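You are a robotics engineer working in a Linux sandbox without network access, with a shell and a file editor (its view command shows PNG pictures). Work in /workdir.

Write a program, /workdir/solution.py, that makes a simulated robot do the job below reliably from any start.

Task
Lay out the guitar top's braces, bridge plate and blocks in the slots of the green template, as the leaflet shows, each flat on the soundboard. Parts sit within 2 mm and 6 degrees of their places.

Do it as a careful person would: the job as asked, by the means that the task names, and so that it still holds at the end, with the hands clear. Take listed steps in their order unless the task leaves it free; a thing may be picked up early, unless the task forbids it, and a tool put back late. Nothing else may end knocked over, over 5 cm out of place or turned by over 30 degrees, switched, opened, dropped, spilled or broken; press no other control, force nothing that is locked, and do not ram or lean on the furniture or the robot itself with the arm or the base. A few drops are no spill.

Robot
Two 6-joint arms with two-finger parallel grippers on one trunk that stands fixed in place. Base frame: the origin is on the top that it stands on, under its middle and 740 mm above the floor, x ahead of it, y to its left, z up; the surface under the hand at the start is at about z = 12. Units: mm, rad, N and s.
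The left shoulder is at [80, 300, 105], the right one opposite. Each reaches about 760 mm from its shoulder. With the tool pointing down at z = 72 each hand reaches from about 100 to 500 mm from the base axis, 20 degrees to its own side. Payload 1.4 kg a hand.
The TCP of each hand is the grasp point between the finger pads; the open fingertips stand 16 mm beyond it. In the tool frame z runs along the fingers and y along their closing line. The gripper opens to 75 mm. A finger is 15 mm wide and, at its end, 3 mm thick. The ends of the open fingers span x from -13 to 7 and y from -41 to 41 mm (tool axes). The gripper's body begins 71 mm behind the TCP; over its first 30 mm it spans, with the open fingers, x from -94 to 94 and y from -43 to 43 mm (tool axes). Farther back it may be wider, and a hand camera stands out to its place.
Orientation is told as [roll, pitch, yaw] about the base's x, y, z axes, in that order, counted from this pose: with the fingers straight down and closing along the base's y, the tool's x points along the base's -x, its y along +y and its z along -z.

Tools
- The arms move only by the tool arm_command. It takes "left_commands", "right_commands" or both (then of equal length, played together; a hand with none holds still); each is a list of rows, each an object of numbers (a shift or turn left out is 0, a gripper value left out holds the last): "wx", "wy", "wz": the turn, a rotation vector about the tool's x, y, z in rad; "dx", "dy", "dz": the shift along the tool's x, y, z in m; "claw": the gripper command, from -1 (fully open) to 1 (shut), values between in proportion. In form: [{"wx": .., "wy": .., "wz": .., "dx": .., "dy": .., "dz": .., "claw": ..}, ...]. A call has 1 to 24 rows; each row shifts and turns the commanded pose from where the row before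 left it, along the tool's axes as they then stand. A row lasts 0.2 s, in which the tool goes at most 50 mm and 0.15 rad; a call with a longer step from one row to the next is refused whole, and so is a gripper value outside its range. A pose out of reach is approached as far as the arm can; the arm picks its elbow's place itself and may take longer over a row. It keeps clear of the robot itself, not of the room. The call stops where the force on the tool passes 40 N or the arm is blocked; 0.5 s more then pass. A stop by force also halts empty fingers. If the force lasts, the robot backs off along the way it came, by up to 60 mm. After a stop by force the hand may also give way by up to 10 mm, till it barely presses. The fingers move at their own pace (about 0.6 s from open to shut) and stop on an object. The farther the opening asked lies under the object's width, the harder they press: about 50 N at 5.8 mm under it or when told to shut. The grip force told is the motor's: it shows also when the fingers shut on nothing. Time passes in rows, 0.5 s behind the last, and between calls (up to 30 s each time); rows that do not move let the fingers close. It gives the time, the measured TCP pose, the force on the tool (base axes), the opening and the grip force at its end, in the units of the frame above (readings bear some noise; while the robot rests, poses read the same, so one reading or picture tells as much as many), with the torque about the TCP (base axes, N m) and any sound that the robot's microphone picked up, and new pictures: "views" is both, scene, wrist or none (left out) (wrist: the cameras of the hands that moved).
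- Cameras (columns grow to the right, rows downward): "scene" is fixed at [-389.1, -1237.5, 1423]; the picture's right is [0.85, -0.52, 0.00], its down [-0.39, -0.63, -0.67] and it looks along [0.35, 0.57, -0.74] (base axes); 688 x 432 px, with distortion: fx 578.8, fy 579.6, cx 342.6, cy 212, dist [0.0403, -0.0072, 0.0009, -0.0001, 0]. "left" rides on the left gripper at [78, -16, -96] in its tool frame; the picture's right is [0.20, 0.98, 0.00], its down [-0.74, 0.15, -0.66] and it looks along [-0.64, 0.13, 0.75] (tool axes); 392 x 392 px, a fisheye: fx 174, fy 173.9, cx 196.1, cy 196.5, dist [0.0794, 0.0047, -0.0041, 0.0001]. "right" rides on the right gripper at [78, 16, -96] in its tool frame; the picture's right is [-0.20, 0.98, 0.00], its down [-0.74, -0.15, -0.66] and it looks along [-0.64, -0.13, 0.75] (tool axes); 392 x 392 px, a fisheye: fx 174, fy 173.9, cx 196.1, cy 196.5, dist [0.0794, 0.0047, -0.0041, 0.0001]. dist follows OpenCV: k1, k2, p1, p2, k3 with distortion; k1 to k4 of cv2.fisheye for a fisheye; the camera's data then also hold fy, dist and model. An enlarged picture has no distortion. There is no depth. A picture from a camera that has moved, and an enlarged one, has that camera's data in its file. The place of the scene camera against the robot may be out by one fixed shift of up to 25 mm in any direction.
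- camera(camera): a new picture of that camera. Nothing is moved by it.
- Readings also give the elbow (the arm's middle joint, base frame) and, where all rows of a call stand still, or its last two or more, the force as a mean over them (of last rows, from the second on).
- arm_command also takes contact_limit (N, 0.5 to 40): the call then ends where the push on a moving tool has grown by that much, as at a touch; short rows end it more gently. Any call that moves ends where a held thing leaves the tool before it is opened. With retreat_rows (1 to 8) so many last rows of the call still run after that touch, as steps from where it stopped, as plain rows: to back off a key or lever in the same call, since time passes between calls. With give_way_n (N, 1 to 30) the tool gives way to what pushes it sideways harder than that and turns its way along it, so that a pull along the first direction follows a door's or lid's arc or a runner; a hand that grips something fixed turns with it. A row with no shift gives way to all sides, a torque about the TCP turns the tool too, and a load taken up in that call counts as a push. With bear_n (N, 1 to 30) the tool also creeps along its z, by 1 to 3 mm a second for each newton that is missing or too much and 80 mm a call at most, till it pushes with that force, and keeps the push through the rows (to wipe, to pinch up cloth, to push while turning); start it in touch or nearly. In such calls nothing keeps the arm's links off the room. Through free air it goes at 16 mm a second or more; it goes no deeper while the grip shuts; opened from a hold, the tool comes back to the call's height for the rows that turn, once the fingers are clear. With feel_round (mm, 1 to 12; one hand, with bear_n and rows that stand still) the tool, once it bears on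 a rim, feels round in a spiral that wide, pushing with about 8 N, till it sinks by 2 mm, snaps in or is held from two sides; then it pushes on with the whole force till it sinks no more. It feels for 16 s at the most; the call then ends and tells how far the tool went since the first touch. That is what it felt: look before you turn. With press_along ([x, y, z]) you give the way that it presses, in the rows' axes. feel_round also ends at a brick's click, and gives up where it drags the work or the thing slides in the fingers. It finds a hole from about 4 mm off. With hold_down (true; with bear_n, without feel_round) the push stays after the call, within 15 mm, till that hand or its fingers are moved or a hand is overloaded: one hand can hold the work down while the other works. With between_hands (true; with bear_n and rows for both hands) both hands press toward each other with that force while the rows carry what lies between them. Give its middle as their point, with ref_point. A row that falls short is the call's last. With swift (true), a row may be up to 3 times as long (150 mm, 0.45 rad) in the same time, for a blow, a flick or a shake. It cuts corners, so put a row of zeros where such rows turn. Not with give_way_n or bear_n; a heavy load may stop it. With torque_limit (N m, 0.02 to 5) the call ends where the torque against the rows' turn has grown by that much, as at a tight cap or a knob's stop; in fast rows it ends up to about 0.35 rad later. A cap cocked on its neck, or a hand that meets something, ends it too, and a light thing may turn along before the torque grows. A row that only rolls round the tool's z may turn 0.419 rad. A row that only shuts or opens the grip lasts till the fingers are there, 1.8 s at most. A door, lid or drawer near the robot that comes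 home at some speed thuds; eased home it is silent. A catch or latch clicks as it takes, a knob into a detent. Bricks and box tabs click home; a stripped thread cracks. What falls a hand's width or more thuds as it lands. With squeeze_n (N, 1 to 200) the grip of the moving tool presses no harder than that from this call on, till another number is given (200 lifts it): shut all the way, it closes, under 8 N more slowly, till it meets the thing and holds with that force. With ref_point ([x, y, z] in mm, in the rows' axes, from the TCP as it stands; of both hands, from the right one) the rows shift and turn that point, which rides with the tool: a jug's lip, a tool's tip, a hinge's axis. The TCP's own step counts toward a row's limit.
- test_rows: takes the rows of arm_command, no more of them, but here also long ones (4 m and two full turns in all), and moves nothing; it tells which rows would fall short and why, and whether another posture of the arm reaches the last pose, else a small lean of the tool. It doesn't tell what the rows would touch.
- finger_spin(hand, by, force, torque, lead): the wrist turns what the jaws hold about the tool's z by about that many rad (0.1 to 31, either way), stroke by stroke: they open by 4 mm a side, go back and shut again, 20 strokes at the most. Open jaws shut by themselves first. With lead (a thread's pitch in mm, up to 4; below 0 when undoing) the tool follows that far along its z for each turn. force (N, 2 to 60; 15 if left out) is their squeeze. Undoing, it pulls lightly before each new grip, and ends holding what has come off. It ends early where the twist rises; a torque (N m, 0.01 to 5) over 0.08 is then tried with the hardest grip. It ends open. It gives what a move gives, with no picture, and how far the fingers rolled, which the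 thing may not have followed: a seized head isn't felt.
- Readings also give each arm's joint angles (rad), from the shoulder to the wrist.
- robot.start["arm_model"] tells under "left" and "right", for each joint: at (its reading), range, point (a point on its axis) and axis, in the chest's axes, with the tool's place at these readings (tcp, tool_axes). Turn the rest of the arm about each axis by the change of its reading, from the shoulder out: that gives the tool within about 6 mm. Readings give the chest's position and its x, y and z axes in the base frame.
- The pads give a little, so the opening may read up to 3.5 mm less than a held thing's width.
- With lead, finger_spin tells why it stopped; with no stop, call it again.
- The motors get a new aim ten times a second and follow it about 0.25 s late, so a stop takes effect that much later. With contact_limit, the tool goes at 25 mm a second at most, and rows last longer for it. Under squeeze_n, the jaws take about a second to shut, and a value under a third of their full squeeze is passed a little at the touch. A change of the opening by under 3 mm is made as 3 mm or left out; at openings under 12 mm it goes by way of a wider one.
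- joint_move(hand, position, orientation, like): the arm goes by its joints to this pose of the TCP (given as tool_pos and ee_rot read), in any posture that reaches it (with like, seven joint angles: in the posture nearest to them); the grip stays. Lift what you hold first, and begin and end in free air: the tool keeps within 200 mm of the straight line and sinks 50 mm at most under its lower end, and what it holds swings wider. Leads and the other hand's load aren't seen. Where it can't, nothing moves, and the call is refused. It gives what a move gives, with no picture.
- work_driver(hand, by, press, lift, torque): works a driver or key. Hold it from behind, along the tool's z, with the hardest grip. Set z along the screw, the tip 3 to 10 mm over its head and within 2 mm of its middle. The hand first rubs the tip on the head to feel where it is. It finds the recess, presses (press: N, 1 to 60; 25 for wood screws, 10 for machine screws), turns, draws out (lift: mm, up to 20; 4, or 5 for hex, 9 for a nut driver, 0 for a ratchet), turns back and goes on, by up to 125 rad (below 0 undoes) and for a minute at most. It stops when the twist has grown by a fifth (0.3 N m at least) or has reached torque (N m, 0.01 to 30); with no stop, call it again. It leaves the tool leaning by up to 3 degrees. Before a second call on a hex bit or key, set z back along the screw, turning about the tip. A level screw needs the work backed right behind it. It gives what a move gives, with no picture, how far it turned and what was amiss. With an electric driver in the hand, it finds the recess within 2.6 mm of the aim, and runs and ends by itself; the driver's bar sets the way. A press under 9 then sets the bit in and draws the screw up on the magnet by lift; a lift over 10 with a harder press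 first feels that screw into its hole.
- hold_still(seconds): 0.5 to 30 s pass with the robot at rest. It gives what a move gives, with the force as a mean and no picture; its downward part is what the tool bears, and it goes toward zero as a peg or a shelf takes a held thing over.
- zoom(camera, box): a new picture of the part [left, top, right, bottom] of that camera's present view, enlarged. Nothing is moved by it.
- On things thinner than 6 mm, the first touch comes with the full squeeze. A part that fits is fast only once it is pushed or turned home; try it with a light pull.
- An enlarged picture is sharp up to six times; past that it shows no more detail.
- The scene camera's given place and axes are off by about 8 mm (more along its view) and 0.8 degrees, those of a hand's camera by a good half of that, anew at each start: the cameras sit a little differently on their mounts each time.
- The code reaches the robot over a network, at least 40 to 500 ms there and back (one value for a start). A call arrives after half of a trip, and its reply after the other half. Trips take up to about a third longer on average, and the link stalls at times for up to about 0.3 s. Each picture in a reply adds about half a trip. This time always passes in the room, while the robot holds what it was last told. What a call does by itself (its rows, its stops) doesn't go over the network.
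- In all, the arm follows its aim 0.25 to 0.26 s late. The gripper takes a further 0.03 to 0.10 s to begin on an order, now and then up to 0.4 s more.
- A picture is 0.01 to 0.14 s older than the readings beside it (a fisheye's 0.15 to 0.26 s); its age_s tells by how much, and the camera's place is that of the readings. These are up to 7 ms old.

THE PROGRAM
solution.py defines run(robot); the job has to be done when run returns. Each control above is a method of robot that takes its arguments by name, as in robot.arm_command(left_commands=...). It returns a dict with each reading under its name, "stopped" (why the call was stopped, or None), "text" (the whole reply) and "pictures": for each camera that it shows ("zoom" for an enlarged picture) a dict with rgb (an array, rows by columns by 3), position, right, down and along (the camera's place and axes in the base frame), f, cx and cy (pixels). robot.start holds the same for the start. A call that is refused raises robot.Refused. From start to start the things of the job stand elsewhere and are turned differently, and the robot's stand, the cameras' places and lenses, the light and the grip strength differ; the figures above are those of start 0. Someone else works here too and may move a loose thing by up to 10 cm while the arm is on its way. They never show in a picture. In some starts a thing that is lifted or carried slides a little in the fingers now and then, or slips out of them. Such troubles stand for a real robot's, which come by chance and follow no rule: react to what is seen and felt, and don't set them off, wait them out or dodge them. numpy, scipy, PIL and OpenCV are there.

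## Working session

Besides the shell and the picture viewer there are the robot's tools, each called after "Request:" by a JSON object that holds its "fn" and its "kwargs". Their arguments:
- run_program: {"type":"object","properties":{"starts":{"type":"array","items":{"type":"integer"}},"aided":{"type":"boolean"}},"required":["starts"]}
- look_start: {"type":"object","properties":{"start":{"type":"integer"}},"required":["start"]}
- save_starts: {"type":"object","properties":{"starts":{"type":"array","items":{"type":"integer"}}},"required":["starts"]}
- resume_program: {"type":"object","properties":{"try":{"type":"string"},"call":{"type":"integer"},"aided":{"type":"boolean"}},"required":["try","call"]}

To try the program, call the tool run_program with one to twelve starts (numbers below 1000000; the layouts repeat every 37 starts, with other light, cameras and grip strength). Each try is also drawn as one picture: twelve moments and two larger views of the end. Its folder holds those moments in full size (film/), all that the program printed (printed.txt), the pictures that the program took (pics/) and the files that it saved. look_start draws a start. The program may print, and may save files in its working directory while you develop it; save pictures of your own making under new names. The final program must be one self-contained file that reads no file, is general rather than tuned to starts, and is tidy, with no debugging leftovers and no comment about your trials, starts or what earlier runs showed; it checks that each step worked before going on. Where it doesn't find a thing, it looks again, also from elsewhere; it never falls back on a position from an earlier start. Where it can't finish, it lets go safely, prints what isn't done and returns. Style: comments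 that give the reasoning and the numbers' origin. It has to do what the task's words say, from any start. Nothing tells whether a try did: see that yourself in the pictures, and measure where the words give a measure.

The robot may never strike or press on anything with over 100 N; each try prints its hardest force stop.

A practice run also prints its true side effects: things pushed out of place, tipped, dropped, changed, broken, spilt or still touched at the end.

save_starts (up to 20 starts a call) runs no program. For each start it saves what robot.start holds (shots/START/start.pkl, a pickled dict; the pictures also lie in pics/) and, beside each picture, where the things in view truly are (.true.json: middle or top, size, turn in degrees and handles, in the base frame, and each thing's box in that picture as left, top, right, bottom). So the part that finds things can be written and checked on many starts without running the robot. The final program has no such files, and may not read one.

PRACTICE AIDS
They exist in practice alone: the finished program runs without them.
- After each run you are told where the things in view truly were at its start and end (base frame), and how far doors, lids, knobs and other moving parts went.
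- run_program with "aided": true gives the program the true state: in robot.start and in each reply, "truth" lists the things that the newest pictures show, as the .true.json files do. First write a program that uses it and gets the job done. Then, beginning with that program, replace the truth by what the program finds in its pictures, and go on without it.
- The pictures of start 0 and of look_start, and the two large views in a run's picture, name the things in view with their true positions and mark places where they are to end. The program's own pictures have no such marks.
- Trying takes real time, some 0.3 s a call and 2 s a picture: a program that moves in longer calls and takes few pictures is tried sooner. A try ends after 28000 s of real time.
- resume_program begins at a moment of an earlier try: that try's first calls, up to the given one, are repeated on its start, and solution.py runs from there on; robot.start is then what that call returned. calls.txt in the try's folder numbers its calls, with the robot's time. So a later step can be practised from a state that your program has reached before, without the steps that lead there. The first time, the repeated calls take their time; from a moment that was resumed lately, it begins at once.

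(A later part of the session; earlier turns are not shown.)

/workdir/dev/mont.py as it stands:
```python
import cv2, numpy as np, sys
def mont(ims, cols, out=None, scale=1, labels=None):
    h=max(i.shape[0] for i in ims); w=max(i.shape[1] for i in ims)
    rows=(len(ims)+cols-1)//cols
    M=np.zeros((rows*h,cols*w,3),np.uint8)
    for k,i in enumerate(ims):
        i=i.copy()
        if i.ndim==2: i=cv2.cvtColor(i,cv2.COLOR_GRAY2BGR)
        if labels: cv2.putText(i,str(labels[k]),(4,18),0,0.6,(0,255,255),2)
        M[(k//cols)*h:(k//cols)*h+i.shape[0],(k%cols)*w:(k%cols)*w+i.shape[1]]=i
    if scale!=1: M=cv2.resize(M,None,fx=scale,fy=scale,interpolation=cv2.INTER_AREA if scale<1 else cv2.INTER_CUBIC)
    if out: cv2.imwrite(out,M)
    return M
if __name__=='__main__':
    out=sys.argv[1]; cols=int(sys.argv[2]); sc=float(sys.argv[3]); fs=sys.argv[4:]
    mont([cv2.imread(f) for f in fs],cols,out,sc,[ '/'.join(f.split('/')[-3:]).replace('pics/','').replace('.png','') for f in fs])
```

View /workdir/view/a.png

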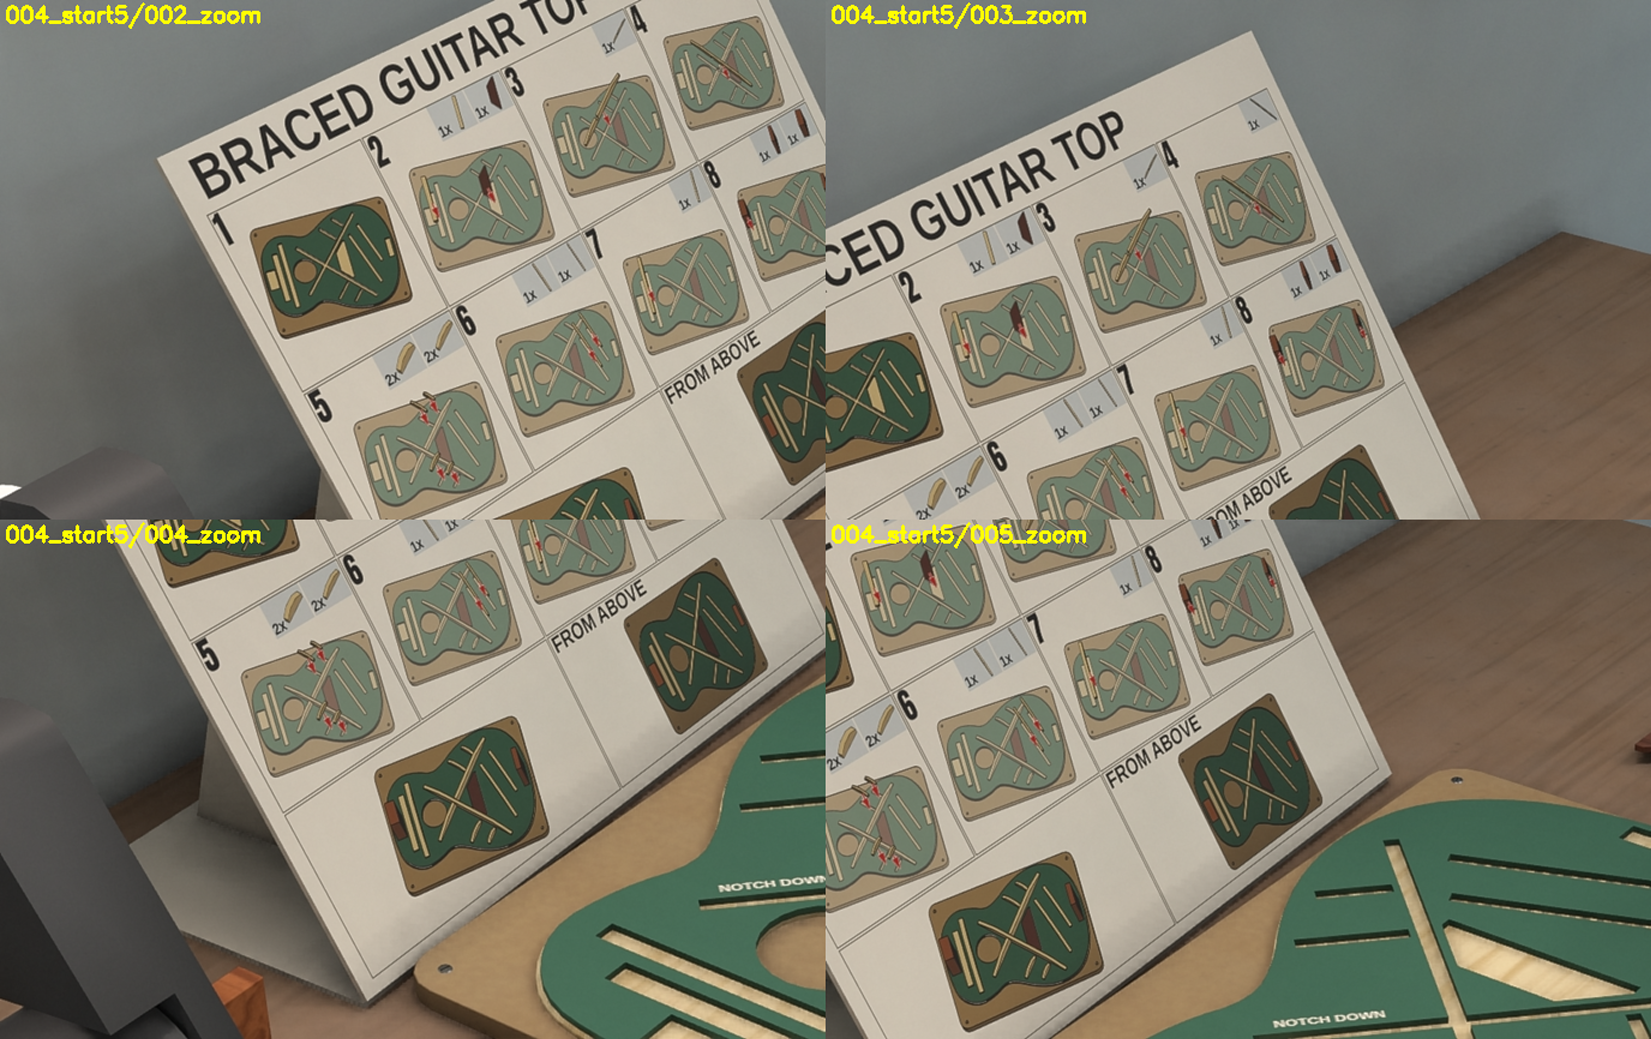

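View /workdir/view/b.png

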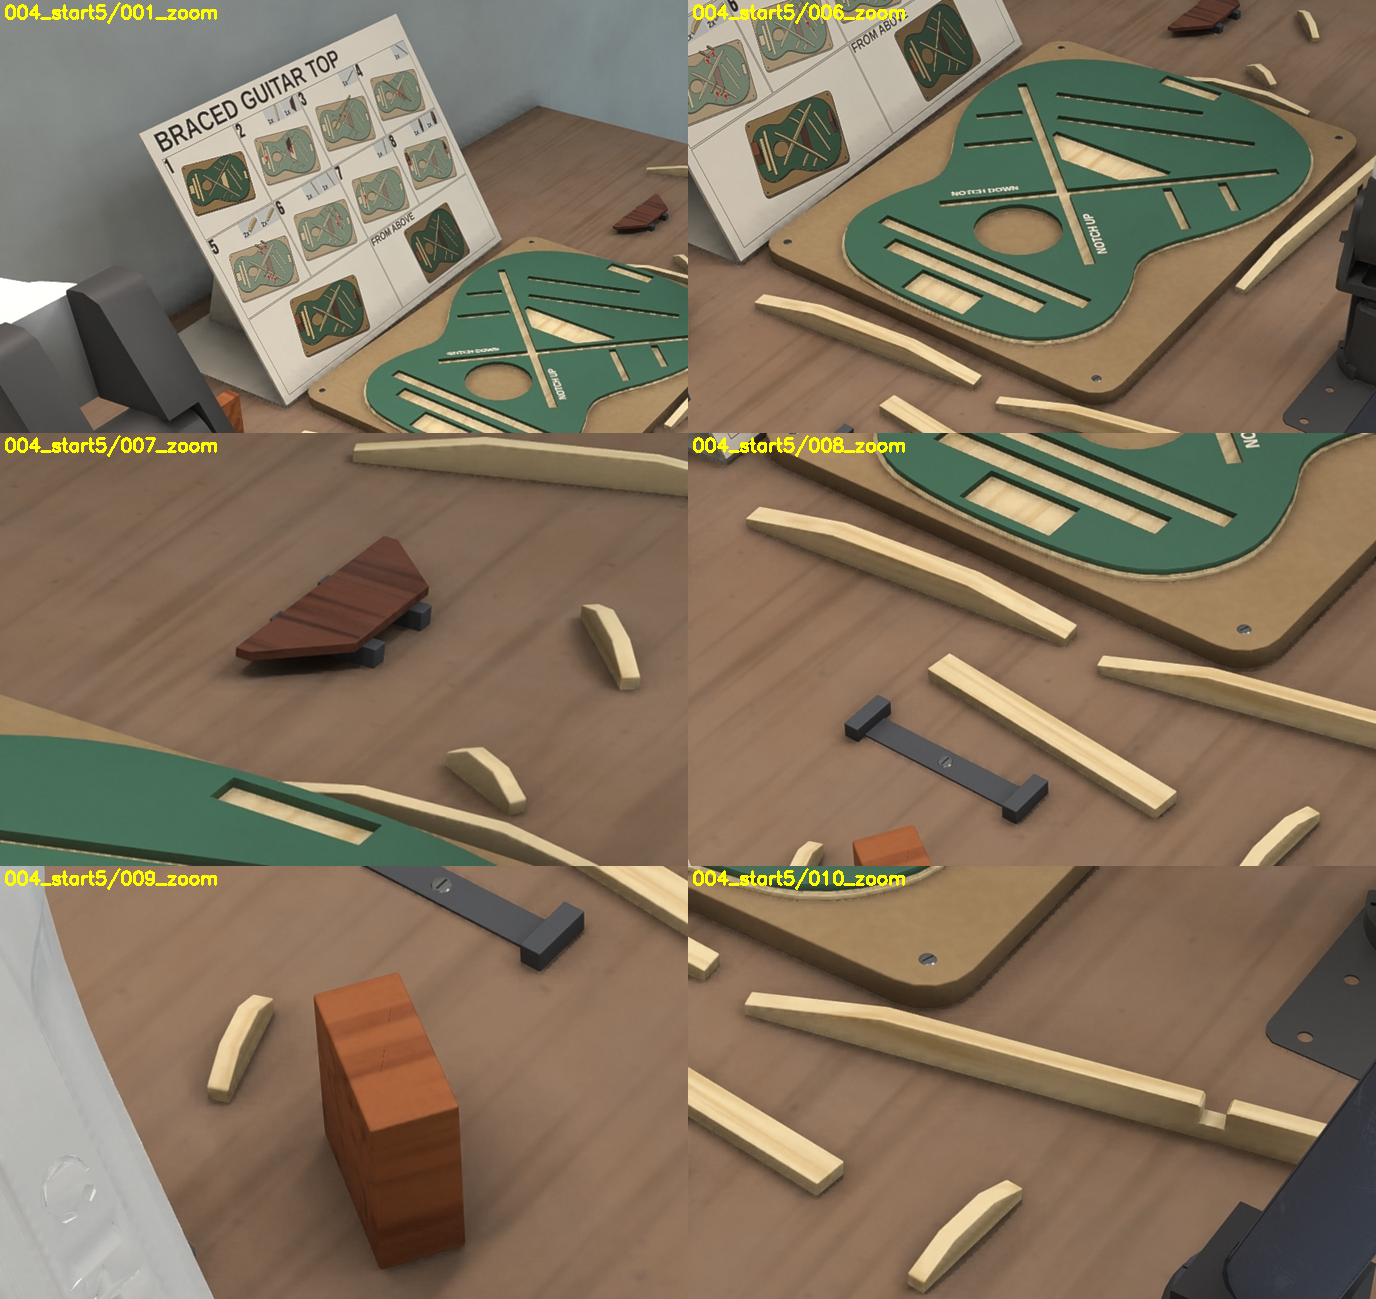

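```bash
cd /workdir; cat > dev/kin.py <<'E'
import numpy as np, cv2, pickle, time, os
from scipy.spatial.transform import Rotation as Rot
DOWN=np.diag([-1.,1,-1])
J=[0,1,3,4,5,6]
def rv(v): return cv2.Rodrigues(np.asarray(v,float))[0]
def logR(R): return Rot.from_matrix(R).as_rotvec()
def T(R=None,p=(0,0,0)):
    M=np.eye(4)
    if R is not None: M[:3,:3]=R
    M[:3,3]=p; return M
def inv(M): return T(M[:3,:3].T,-M[:3,:3].T@M[:3,3])
def pose(p,rpy): return T(Rot.from_euler('xyz',rpy).as_matrix()@DOWN,p)
def rpy(M): return Rot.from_matrix(M[:3,:3]@DOWN).as_euler('xyz')
def read(r,s): return pose(r[s+'_tool_pos'],r[s+'_ee_rot'])
def joints(r,s): return np.array(r[s+'_joint angles'])[J]
def ortho(R):
    u,_,v=np.linalg.svd(R); return u@v
def campose(p): return T(ortho(np.array([p['right'],p['down'],p['along']]).T),p['position'])
class Kin:
    def __init__(s,start,side):
        m=start['arm_model'][side]; c=np.array([0,0,105.1])
        s.q0=np.array(m['at'])[J]; s.rng=np.array(m['range'])[J]
        s.pt=np.array(m['point'])[J]+c; s.ax=np.array(m['axis'])[J]; s.ax/=np.linalg.norm(s.ax,axis=1)[:,None]
        s.M=T(ortho(np.array(m['tool_axes']).T),np.array(m['tcp'])+c)
    def frames(s,q):
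        G=np.eye(4); out=[]
        for i in range(6):
            R=rv(s.ax[i]*(q[i]-s.q0[i])); G=G@T(R,s.pt[i]-R@s.pt[i]); out.append(G)
        return out
    def fk(s,q): return s.frames(q)[-1]@s.M
    def jac(s,q):
        F=s.frames(q); M=F[-1]@s.M
        a=np.array([F[i][:3,:3]@s.ax[i] for i in range(6)]); p=np.array([F[i][:3,:3]@s.pt[i]+F[i][:3,3] for i in range(6)])
        return M,np.vstack([np.cross(a,M[:3,3]-p).T,a.T])
    def ik(s,G,q):
        q=np.array(q,float); W=np.array([1,1,1,200,200,200.])
        for i in range(60):
            M,Jm=s.jac(q); e=np.r_[G[:3,3]-M[:3,3],logR(G[:3,:3]@M[:3,:3].T)]*W
            if np.abs(e).max()<.02: return q,True
            A=Jm*W[:,None]; d=np.linalg.solve(A.T@A+25*np.eye(6),A.T@e); d*=min(1,.4/np.abs(d).max())
            q=np.clip(q+d,s.rng[:,0],s.rng[:,1])
        return q,False
def rows_between(A,B,mm=30,rad=.13):
    D=inv(A)@B; w=logR(D[:3,:3]); n=int(max(1,np.ceil(np.linalg.norm(D[:3,3])/mm),np.ceil(np.linalg.norm(w)/rad)))
    P=[A@T(rv(w*k/n),D[:3,3]*k/n) for k in range(n+1)]
    return rows_of(P)
def rows_of(P):
    out=[]
    for a,b in zip(P,P[1:]):
        D=inv(a)@b; out.append(dict(zip(('dx','dy','dz','wx','wy','wz'),map(float,np.r_[D[:3,3]/1000,logR(D[:3,:3])]))))
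    return out
class X:
    def __init__(s,robot):
        s.robot=robot; s.r=robot.start; s.log=[('start',None,robot.start)]
        s.kin={h:Kin(robot.start,h) for h in('left','right')}
        s.cmd={h:read(s.r,h) for h in s.kin}
    def rows(s,h,rows,tag='move',**kw):
        for i in range(0,len(rows),24):
            s.r=s.robot.arm_command(**{h+'_commands':rows[i:i+24]},**kw)
            if s.r['stopped']: print('STOP',s.r['stopped']); break
        s.log.append((tag,(h,s.cmd[h].copy()),s.r)); return s.r
    def go(s,h,G,tag='move',mm=30,**kw):
        rows=rows_between(s.cmd[h],G,mm); s.cmd[h]=G.copy(); return s.rows(h,rows,tag,**kw)
    def goj(s,h,G,tag='move'):
        k=s.kin[h]; a,_=k.ik(s.cmd[h],joints(s.r,h)); b,ok=k.ik(G,a)
        if not ok: b,ok=k.ik(G,k.q0)
        if not ok: print('no ik',G[:3,3],rpy(G)); return False
        n=1
        while True:
            rows=rows_of([s.cmd[h]]+[k.fk(a+(b-a)*i/n) for i in range(1,n)]+[G])
            if all(np.hypot(np.hypot(r['dx'],r['dy']),r['dz'])<.035 and np.hypot(np.hypot(r['wx'],r['wy']),r['wz'])<.14 for r in rows): break
            n+=1
        s.cmd[h]=G.copy(); s.rows(h,rows,tag); return True
    def cam(s,h,tag='cam'):
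        r=s.robot.camera(camera=h); s.log.append((tag,(h,s.r),r)); return r['pictures'][h]
    def zoom(s,h,box,tag='zoom'):
        r=s.robot.zoom(camera=h,box=[float(b) for b in box]); s.log.append((tag,(h,s.r,box),r)); return r['pictures']['zoom']
    def save(s): pickle.dump(s.log,open('log.pkl','wb'))
    def err(s,h):
        M=read(s.r,h); return np.round(M[:3,3]-s.cmd[h][:3,3],1),np.round(np.degrees(logR(M[:3,:3]@s.cmd[h][:3,:3].T)),2)
E
cat > dev/exp1.py <<'E'
def run(robot):
    print(os.getcwd(),os.listdir('.'),os.cpu_count(),os.path.exists('/workdir/dev/kin.py'))
    x=X(robot); h='right'
    try:
        for c in (-1,-.5,0,.5,.8,1,-1):
            x.rows(h,[dict(claw=c),{},{}]); print(c,x.r['right_width'],x.r['right_grip_force'],x.err(h))
            x.cam(h,'fing'); x.zoom(h,[96,110,296,310],'fingz')
        x.goj(h,pose([150,-600,130],[0,0,-1.2])); print(x.err(h))
        x.cam('scene')
        for yy in range(110,300,66):
            for xx in range(255,490,105):
                x.zoom('scene',[xx,yy,xx+114.67,yy+72],'tile')
        rng=np.random.default_rng(0)
        for i in range(45):
            p=[rng.uniform(260,380),rng.uniform(-430,-130),rng.uniform(70,150)]
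            G=pose(p,[rng.uniform(-.15,.15),rng.uniform(-.3,.15),rng.uniform(-1.9,1.9)])
            if x.goj(h,G):
                print(i,np.round(p),x.err(h),x.r['right_ft_force'],x.r['clock'])
                x.cam(h,'cal')
                if i%5==0: x.zoom(h,[96,20,296,220],'calz')
    finally: x.save()
E
cat dev/kin.py dev/exp1.py > solution.py
```

```text
(no output)
```

Request:
{"fn": "run_program", "kwargs": {"starts": [25]}}

```text
start 25: the program ran to its end; ended at 140 s after 128 calls; force stops 0; side effects: none; picture: runs/005_start25/film.png
truly, at the start (base frame, mm): lower cross brace middle [363.0, 4.0, 8.0], turned 179.0 degrees; upper cross brace middle [349.0, -488.0, 8.0], turned 1.0 degrees; transverse bar middle [326.0, 54.0, 8.0], turned 3.0 degrees; flat brace middle [327.0, 146.0, 3.0], turned 25.0 degrees; long tone bar middle [287.0, -587.0, 7.0], turned 43.0 degrees; short tone bar middle [133.0, -488.0, 7.0], turned -53.0 degrees; long finger brace middle [471.0, 114.0, 6.0], turned 108.0 degrees; short finger brace middle [455.0, 199.0, 6.0], turned -136.0 degrees; long finger brace middle [276.0, -739.0, 6.0], turned -101.0 degrees; short finger brace middle [570.0, -572.0, 6.0], turned -29.0 degrees; bridge plate middle [419.0, -597.0, 10.0], turned 0.0 degrees; neck block middle [597.0, -23.0, 29.0], turned -125.0 degrees; end block middle [558.0, 125.0, 33.0], turned -30.0 degrees; pickup cover middle [429.0, 340.0, 12.0], turned -95.0 degrees; maple spacer middle [359.0, 285.0, 5.0], turned -87.0 degrees; pole piece middle [299.0, 315.0, 19.0], turned -90.0 degrees
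truly, at the end (base frame, mm): lower cross brace middle [363.0, 4.0, 8.0], turned 179.0 degrees; upper cross brace middle [349.0, -488.0, 8.0], turned 1.0 degrees; transverse bar middle [326.0, 54.0, 8.0], turned 3.0 degrees; flat brace middle [327.0, 146.0, 3.0], turned 25.0 degrees; long tone bar middle [287.0, -587.0, 7.0], turned 43.0 degrees; short tone bar middle [133.0, -488.0, 7.0], turned -53.0 degrees; long finger brace middle [471.0, 114.0, 6.0], turned 108.0 degrees; short finger brace middle [455.0, 199.0, 6.0], turned -136.0 degrees; long finger brace middle [276.0, -739.0, 6.0], turned -101.0 degrees; short finger brace middle [570.0, -572.0, 6.0], turned -29.0 degrees; bridge plate middle [419.0, -597.0, 10.0], turned 0.0 degrees; neck block middle [597.0, -23.0, 29.0], turned -125.0 degrees; end block middle [558.0, 125.0, 33.0], turned -30.0 degrees; pickup cover middle [429.0, 340.0, 12.0], turned -95.0 degrees; maple spacer middle [359.0, 285.0, 5.0], turned -87.0 degrees; pole piece middle [299.0, 315.0, 19.0], turned -90.0 degrees
  0.86, -1.48])) [3.4, -0.3, 1.4] 75.2
21 [ 367. -362.   80.] (array([-4.2, -0.5,  1. ]), array([-0.23,  0.44, -1.87])) [-4.6, 1.6, 0.0] 77.9
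22 [ 357. -262.   93.] (array([ 1.3, -1.9, -0.9]), array([-0.02, -1.06,  0.16])) [-5.0, -1.0, -1.5] 79.3
23 [ 375. -319.  114.] (array([-0.5, -2.3, -1.6]), array([-0.49, -0.11,  1.39])) [5.1, 0.4, 0.8] 82.9
24 [ 309. -157.   73.] (array([-2.7, -2.3,  0.2]), array([-0.59,  0.4 , -1.71])) [2.8, 0.9, 0.9] 87.5
25 [ 261. -320.   76.] (array([-2.6, -0.6,  0.9]), array([-0.45,  0.74, -0.72])) [2.8, -0.2, 1.5] 89.5
26 [ 373. -392.  139.] (array([1.7, 1.2, 0.6]), array([ 0.51, -0.8 ,  1.8 ])) [-4.6, 1.1, -2.8] 92.0
27 [ 319. -137.  132.] (array([-2.3, -2.3, -0.9]), array([-0.71,  0.11, -1.14])) [3.3, 2.2, 1.5] 95.3
28 [ 366. -277.   98.] (array([-3.7,  0.4, -0.4]), array([0.25, 0.74, 1.49])) [4.2, -0.4, 1.8] 100.0
no ik [ 365.61177456 -186.29938057  123.43115245] [0.13752409 0.11657156 0.94334431]
30 [ 363. -356.   81.] (array([ 1.9, -3. , -1.1]), array([-1.29, -0.39, -1.19])) [-4.4, 1.3, -1.8] 101.3
31 [ 307. -157.  115.] (array([-2. ,  0.9,  0.3]), array([ 0.35,  0.82, -1.11])) [4.3, 1.8, 0.9] 104.3
32 [ 323. -403.  149.] (array([-0.2, -2.1, -0.1]), array([-0.85,  0.17, -1.64])) [-3.9, 2.8, -2.2] 106.8
33 [ 377. -253.   96.] (array([-4.2,  0.2,  1.9]), array([0.82, 0.32, 1.58])) [-3.1, 0.0, -0.8] 111.0
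34 [ 329. -249.  147.] (array([-2.7,  0.9, -1. ]), array([ 0.54,  0.69, -1.69])) [1.4, 0.4, 0.2] 114.8
35 [ 281. -314.   75.] (array([-4.3, -2. ,  0.3]), array([-0.9 ,  1.14,  1.08])) [2.9, 0.8, 1.0] 117.5
36 [ 365. -288.  143.] (array([ 0.7, -2.5, -1.2]), array([-0.91, -1.09,  1.56])) [-3.0, 1.2, -2.1] 120.1
37 [ 269. -409.  140.] (array([-0.1,  2.8,  0.9]), array([ 0.99,  0.18, -1.74])) [3.1, -1.8, 1.7] 121.9
38 [ 341. -335.  127.] (array([-3.8, -1.3,  1.1]), array([-0.56,  0.48, -1.86])) [-4.3, -0.3, -2.5] 126.1
39 [ 271. -256.   86.] (array([-1.6, -1.8,  0.4]), array([-0.69,  0.31, -0.88])) [3.2, 1.1, 0.6] 128.3
40 [ 282. -141.  134.] (array([ 1.3,  0.4, -0.7]), array([0.78, 0.02, 1.85])) [-2.6, -3.1, -1.7] 131.3
41 [ 339. -156.   75.] (array([-4.6, -0.9,  0.3]), array([-0.29,  1.17,  1.54])) [2.2, 0.8, 1.5] 133.8
42 [ 379. -196.  109.] (array([ 1.1, -2.2, -1.1]), array([-0.61, -0.82,  1.48])) [-5.1, -1.1, -2.7] 135.9
43 [ 345. -193.  134.] (array([ 2.9,  2.5, -0.1]), array([ 0.51, -0.39, -1.83])) [-3.2, -0.2, -1.8] 137.5
44 [ 303. -305.  113.] (array([-2. ,  1.6,  0.5]), array([0.86, 0.42, 1.01])) [2.6, 0.0, 0.8] 139.7
```

```bash
cd /workdir; ls runs/005_start25; head -14 runs/005_start25/printed.txt | cut -c1-300; python3 - <<'E'
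import pickle,sys,cv2
sys.path.insert(0,'dev')
from mont import mont
L=pickle.load(open('runs/005_start25/log.pkl','rb'))
g=lambda t:[list(r['pictures'].values())[0]['rgb'][...,::-1] for a,b,r in L if a==t]
mont([g('fing')[i] for i in(0,2,4,5)]+[g('fingz')[i] for i in(0,2,4,5)]+g('cal')[:4]+g('calz')[:4],4,'view/a.png')
E
```

```text
calls.txt
film
film.png
log.pkl
pics
printed.txt
solution.py
/workdir/runs/005_start25 ['.link', 'solution.py', 'printed.txt', 'pics'] 2 True
-1 74.9 0.1 (array([0. , 0.2, 0. ]), array([ 0.11, -0.  ,  0.  ]))
-0.5 56.0 0.1 (array([0. , 0.3, 0. ]), array([ 0.11, -0.  ,  0.  ]))
0 38.1 0.1 (array([0. , 0.3, 0.1]), array([ 0.11, -0.  ,  0.12]))
0.5 18.9 0.1 (array([0. , 0.4, 0.1]), array([ 0.11, -0.  ,  0.12]))
0.8 8.0 0.0 (array([0. , 0.5, 0.1]), array([ 0.11, -0.  ,  0.12]))
1 0.0 42.6 (array([0. , 0.5, 0.1]), array([ 0.11, -0.12,  0.12]))
-1 74.9 0.1 (array([0. , 0.1, 0.1]), array([ 0.11, -0.12,  0.  ]))
(array([-0.6,  0.5, -0.2]), array([ 0.33,  0.25, -0.34]))
0 [ 336. -349.   73.] (array([-3.9,  1.2, -0.9]), array([ 0.69,  0.62, -1.1 ])) [2.9, 0.0, 0.6] 21.8
no ik [ 332.79629309 -211.1510317   113.48999932] [ 0.13052173  0.0671341  -1.8895937 ]
2 [ 363. -420.  128.] (array([ 3.2, -0.6,  0. ]), array([ 0.35, -0.9 ,  1.39])) [-5.9, 1.1, -2.1] 25.0
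3 [ 296. -303.   72.] (array([-4.2, -2.2,  0.9]), array([-0.42,  1.51, -0.14])) [2.4, 0.3, -0.2] 26.8
4 [ 334. -315.  150.] (array([ 7.3, -3.8, -2.7]), array([-1.43, -2.16, -0.67])) [-3.1, 0.4, -1.3] 28.1
```

View /workdir/view/a.png

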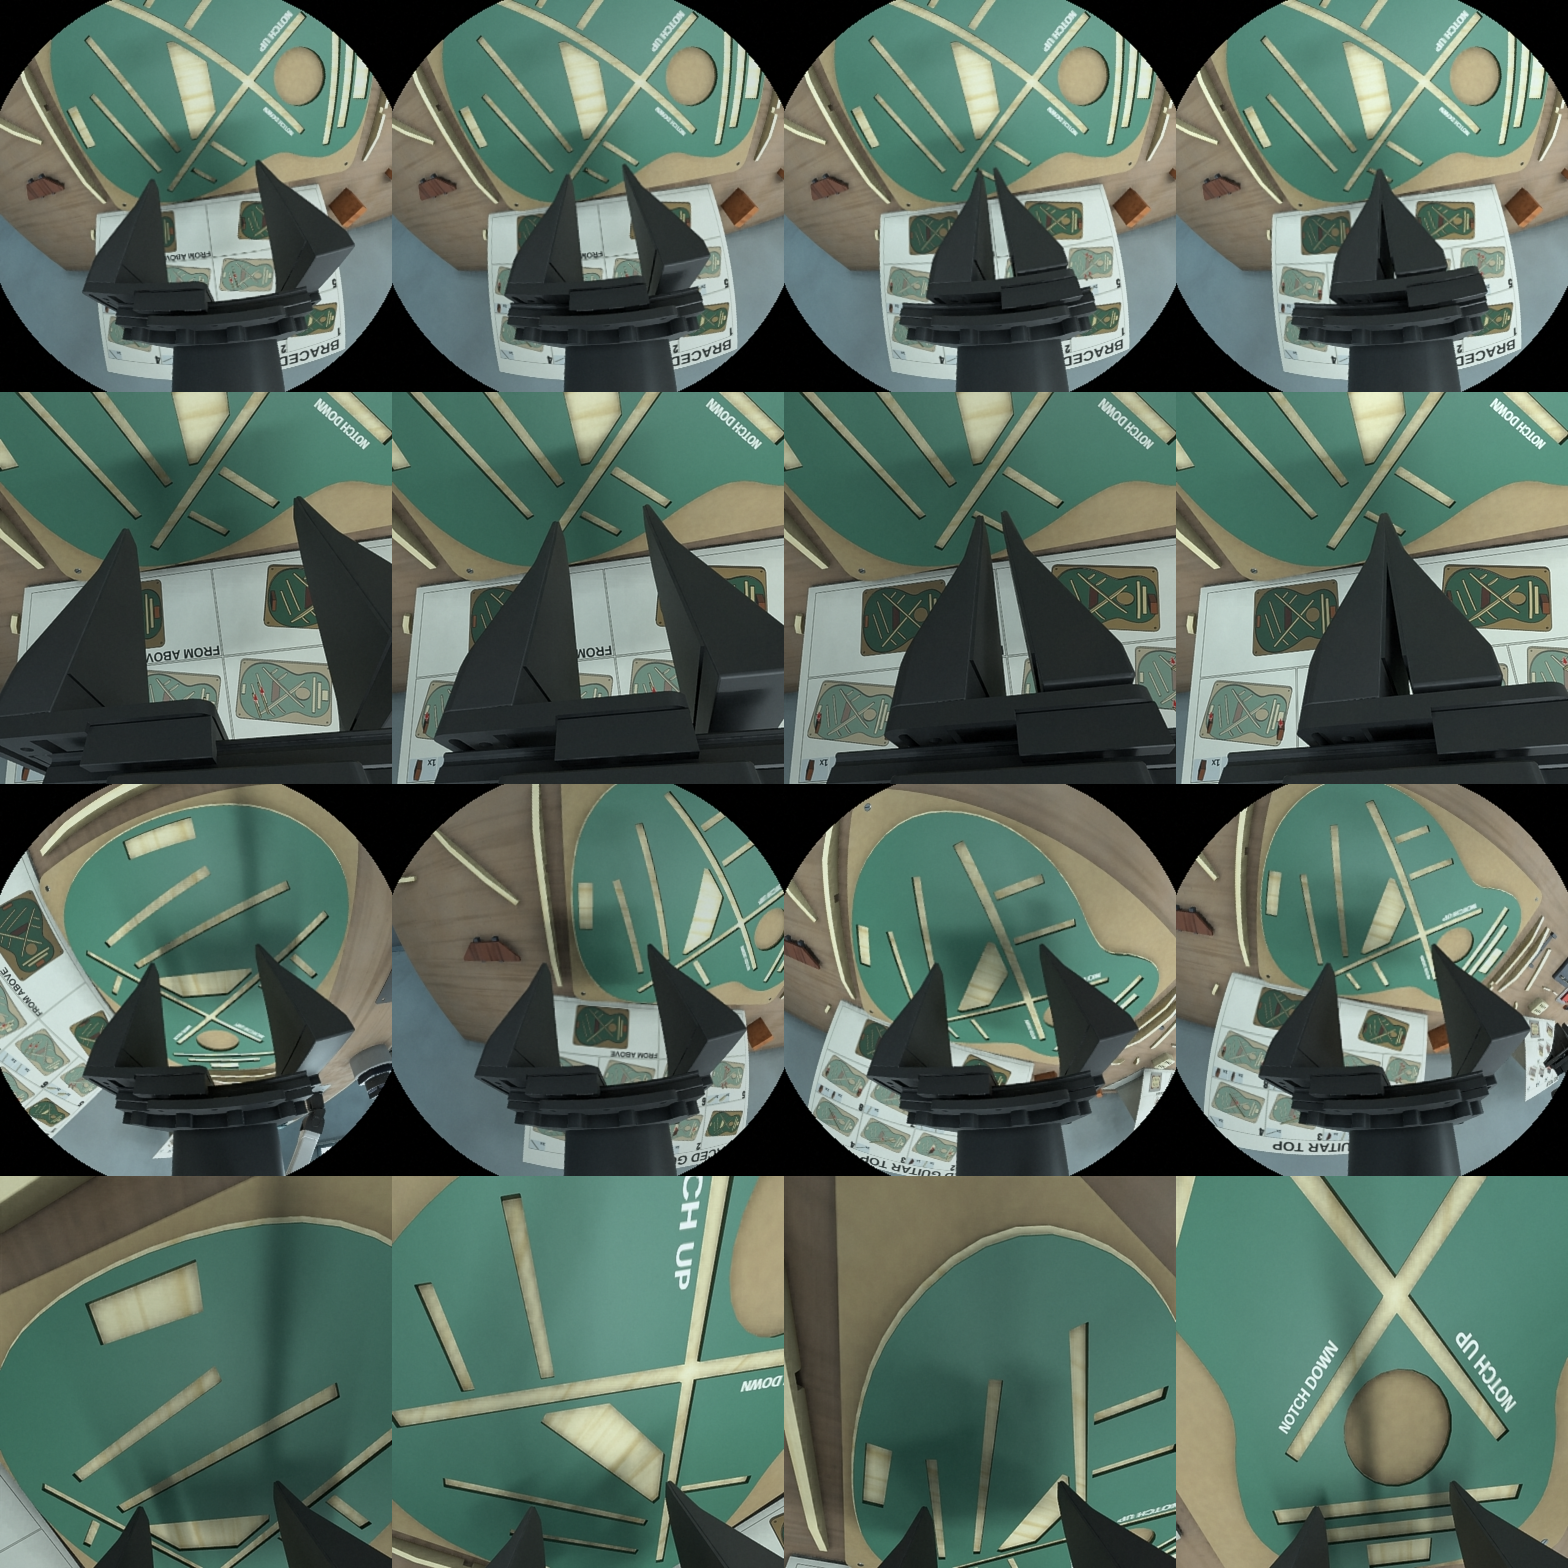

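View /workdir/runs/005_start25/film.png

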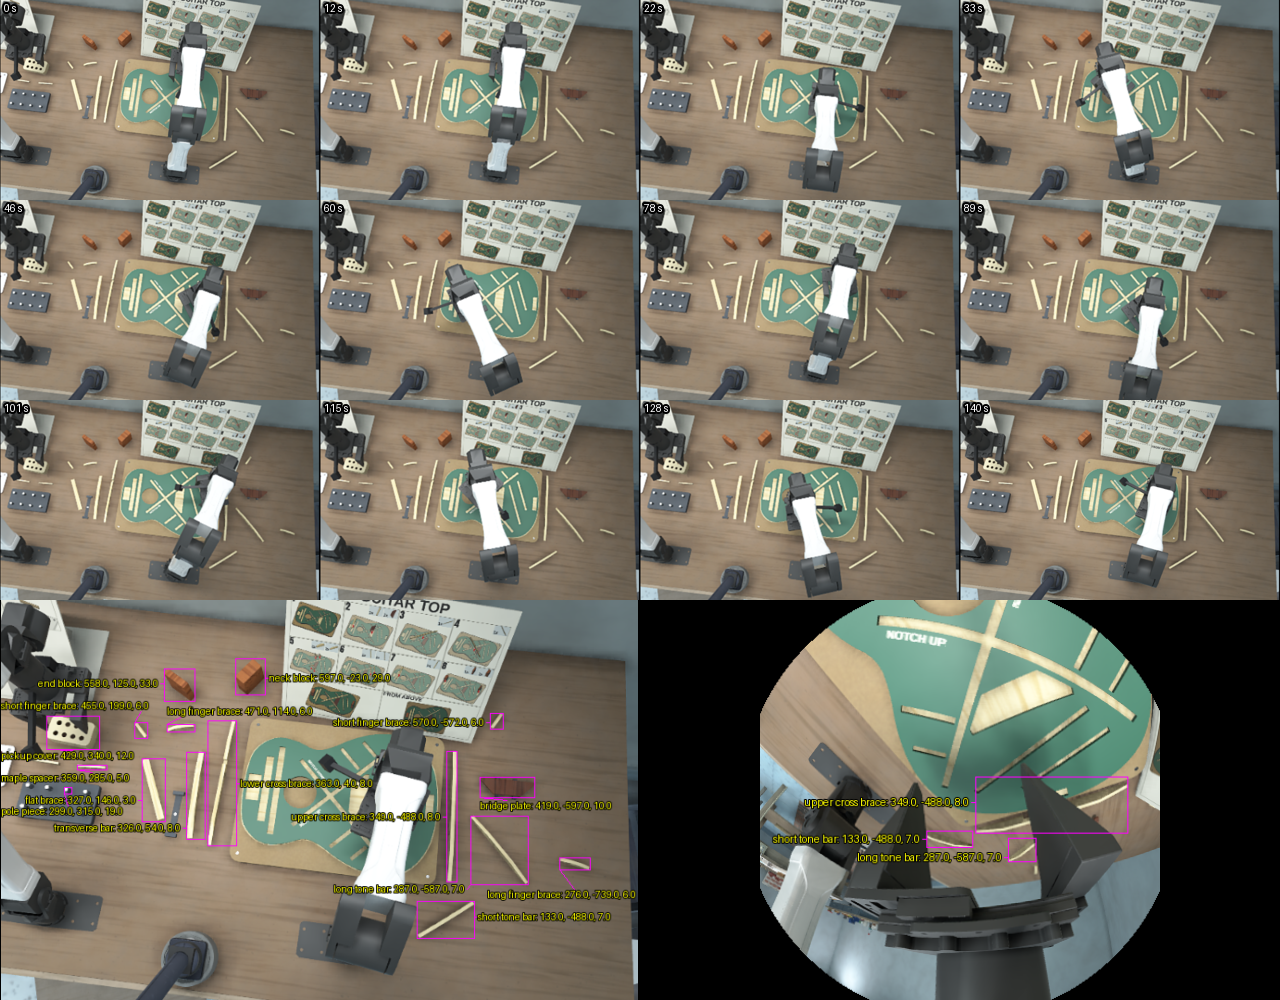

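```bash
cd /workdir; cat > dev/camx.py <<'E'
from kin import *
class Cam:
    def __init__(s,p):
        s.rgb=p['rgb']; s.h,s.w=s.rgb.shape[:2]; s.f=np.array([p['f'],p.get('fy',p['f'])]); s.c=np.array([p['cx'],p['cy']])
        s.model=p.get('model'); s.k=p.get('dist'); s.M=campose(p)
    def pix(s,P):
        P=np.asarray(P,float)
        if s.model=='fisheye':
            r=np.hypot(P[...,0],P[...,1])+1e-9; t=np.arctan2(r,P[...,2]); t2=np.minimum(t*t,1.7); k=s.k
            u=P[...,:2]*(t*(1+t2*(k[0]+t2*(k[1]+t2*(k[2]+t2*k[3]))))/r)[...,None]
        else:
            u=P[...,:2]/np.maximum(P[...,2:],1e-3)
            if s.model=='radial':
                k=s.k; x,y=u[...,0],u[...,1]; r2=np.minimum(x*x+y*y,2); g=1+r2*(k[0]+r2*(k[1]+r2*k[4]))
                u=np.stack([x*g+2*k[2]*x*y+k[3]*(r2+2*x*x),y*g+k[2]*(r2+2*y*y)+2*k[3]*x*y],-1)
        return u*s.f+s.c
    def proj(s,P,M=None):
        M=s.M if M is None else M
        return s.pix((np.asarray(P,float)-M[:3,3])@M[:3,:3])
def load(d): return pickle.load(open(f'/workdir/runs/{d}/log.pkl','rb'))
def pics(L,t): return [list(r['pictures'].values())[0] for a,b,r in L if a==t]
E
cd dev; python3 - <<'E'
from camx import *
L=load('005_start25')
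cs=[Cam(p) for p in pics(L,'tile')]
print([(c.f,c.c) for c in cs[:4]], {k:v for k,v in L[0][2]['pictures']['scene'].items() if k!='rgb'})
res=.25
ys=np.arange(-30,-480,-res); xs=np.arange(510,170,-res)
P=np.stack(list(np.meshgrid(xs,ys,indexing='ij'))+[np.full((len(xs),len(ys)),15.)],-1)
out=np.zeros(P.shape,np.uint8)
for c in cs:
    u=c.proj(P).astype(np.float32); m=(u[...,0]>1)&(u[...,0]<c.w-2)&(u[...,1]>1)&(u[...,1]<c.h-2)
    out[m]=cv2.remap(c.rgb,u,None,cv2.INTER_LINEAR)[m]
cv2.imwrite('../view/a.png',out[...,::-1])
E
```

```text
[(array([3428.1, 3428.1]), array([525.3, 612. ])), (array([3430.4, 3430.4]), array([-104.7,  612.1])), (array([3444.7, 3444.7]), array([-735.2,  613.4])), (array([3428.1, 3428.1]), array([525.3, 216.5]))] {'position': array([  70.5, -255.1, 1116. ]), 'right': array([ 0.1246, -0.9922,  0.    ]), 'down': array([-0.9615, -0.1207, -0.2467]), 'along': array([ 0.2448,  0.0307, -0.9691]), 'f': 570.7, 'cx': 342.6, 'cy': 212.0, 'fy': 571.5, 'dist': array([ 0.0403, -0.0072,  0.0009, -0.0001,  0.    ]), 'model': 'radial', 'age_s': 0.12}
```

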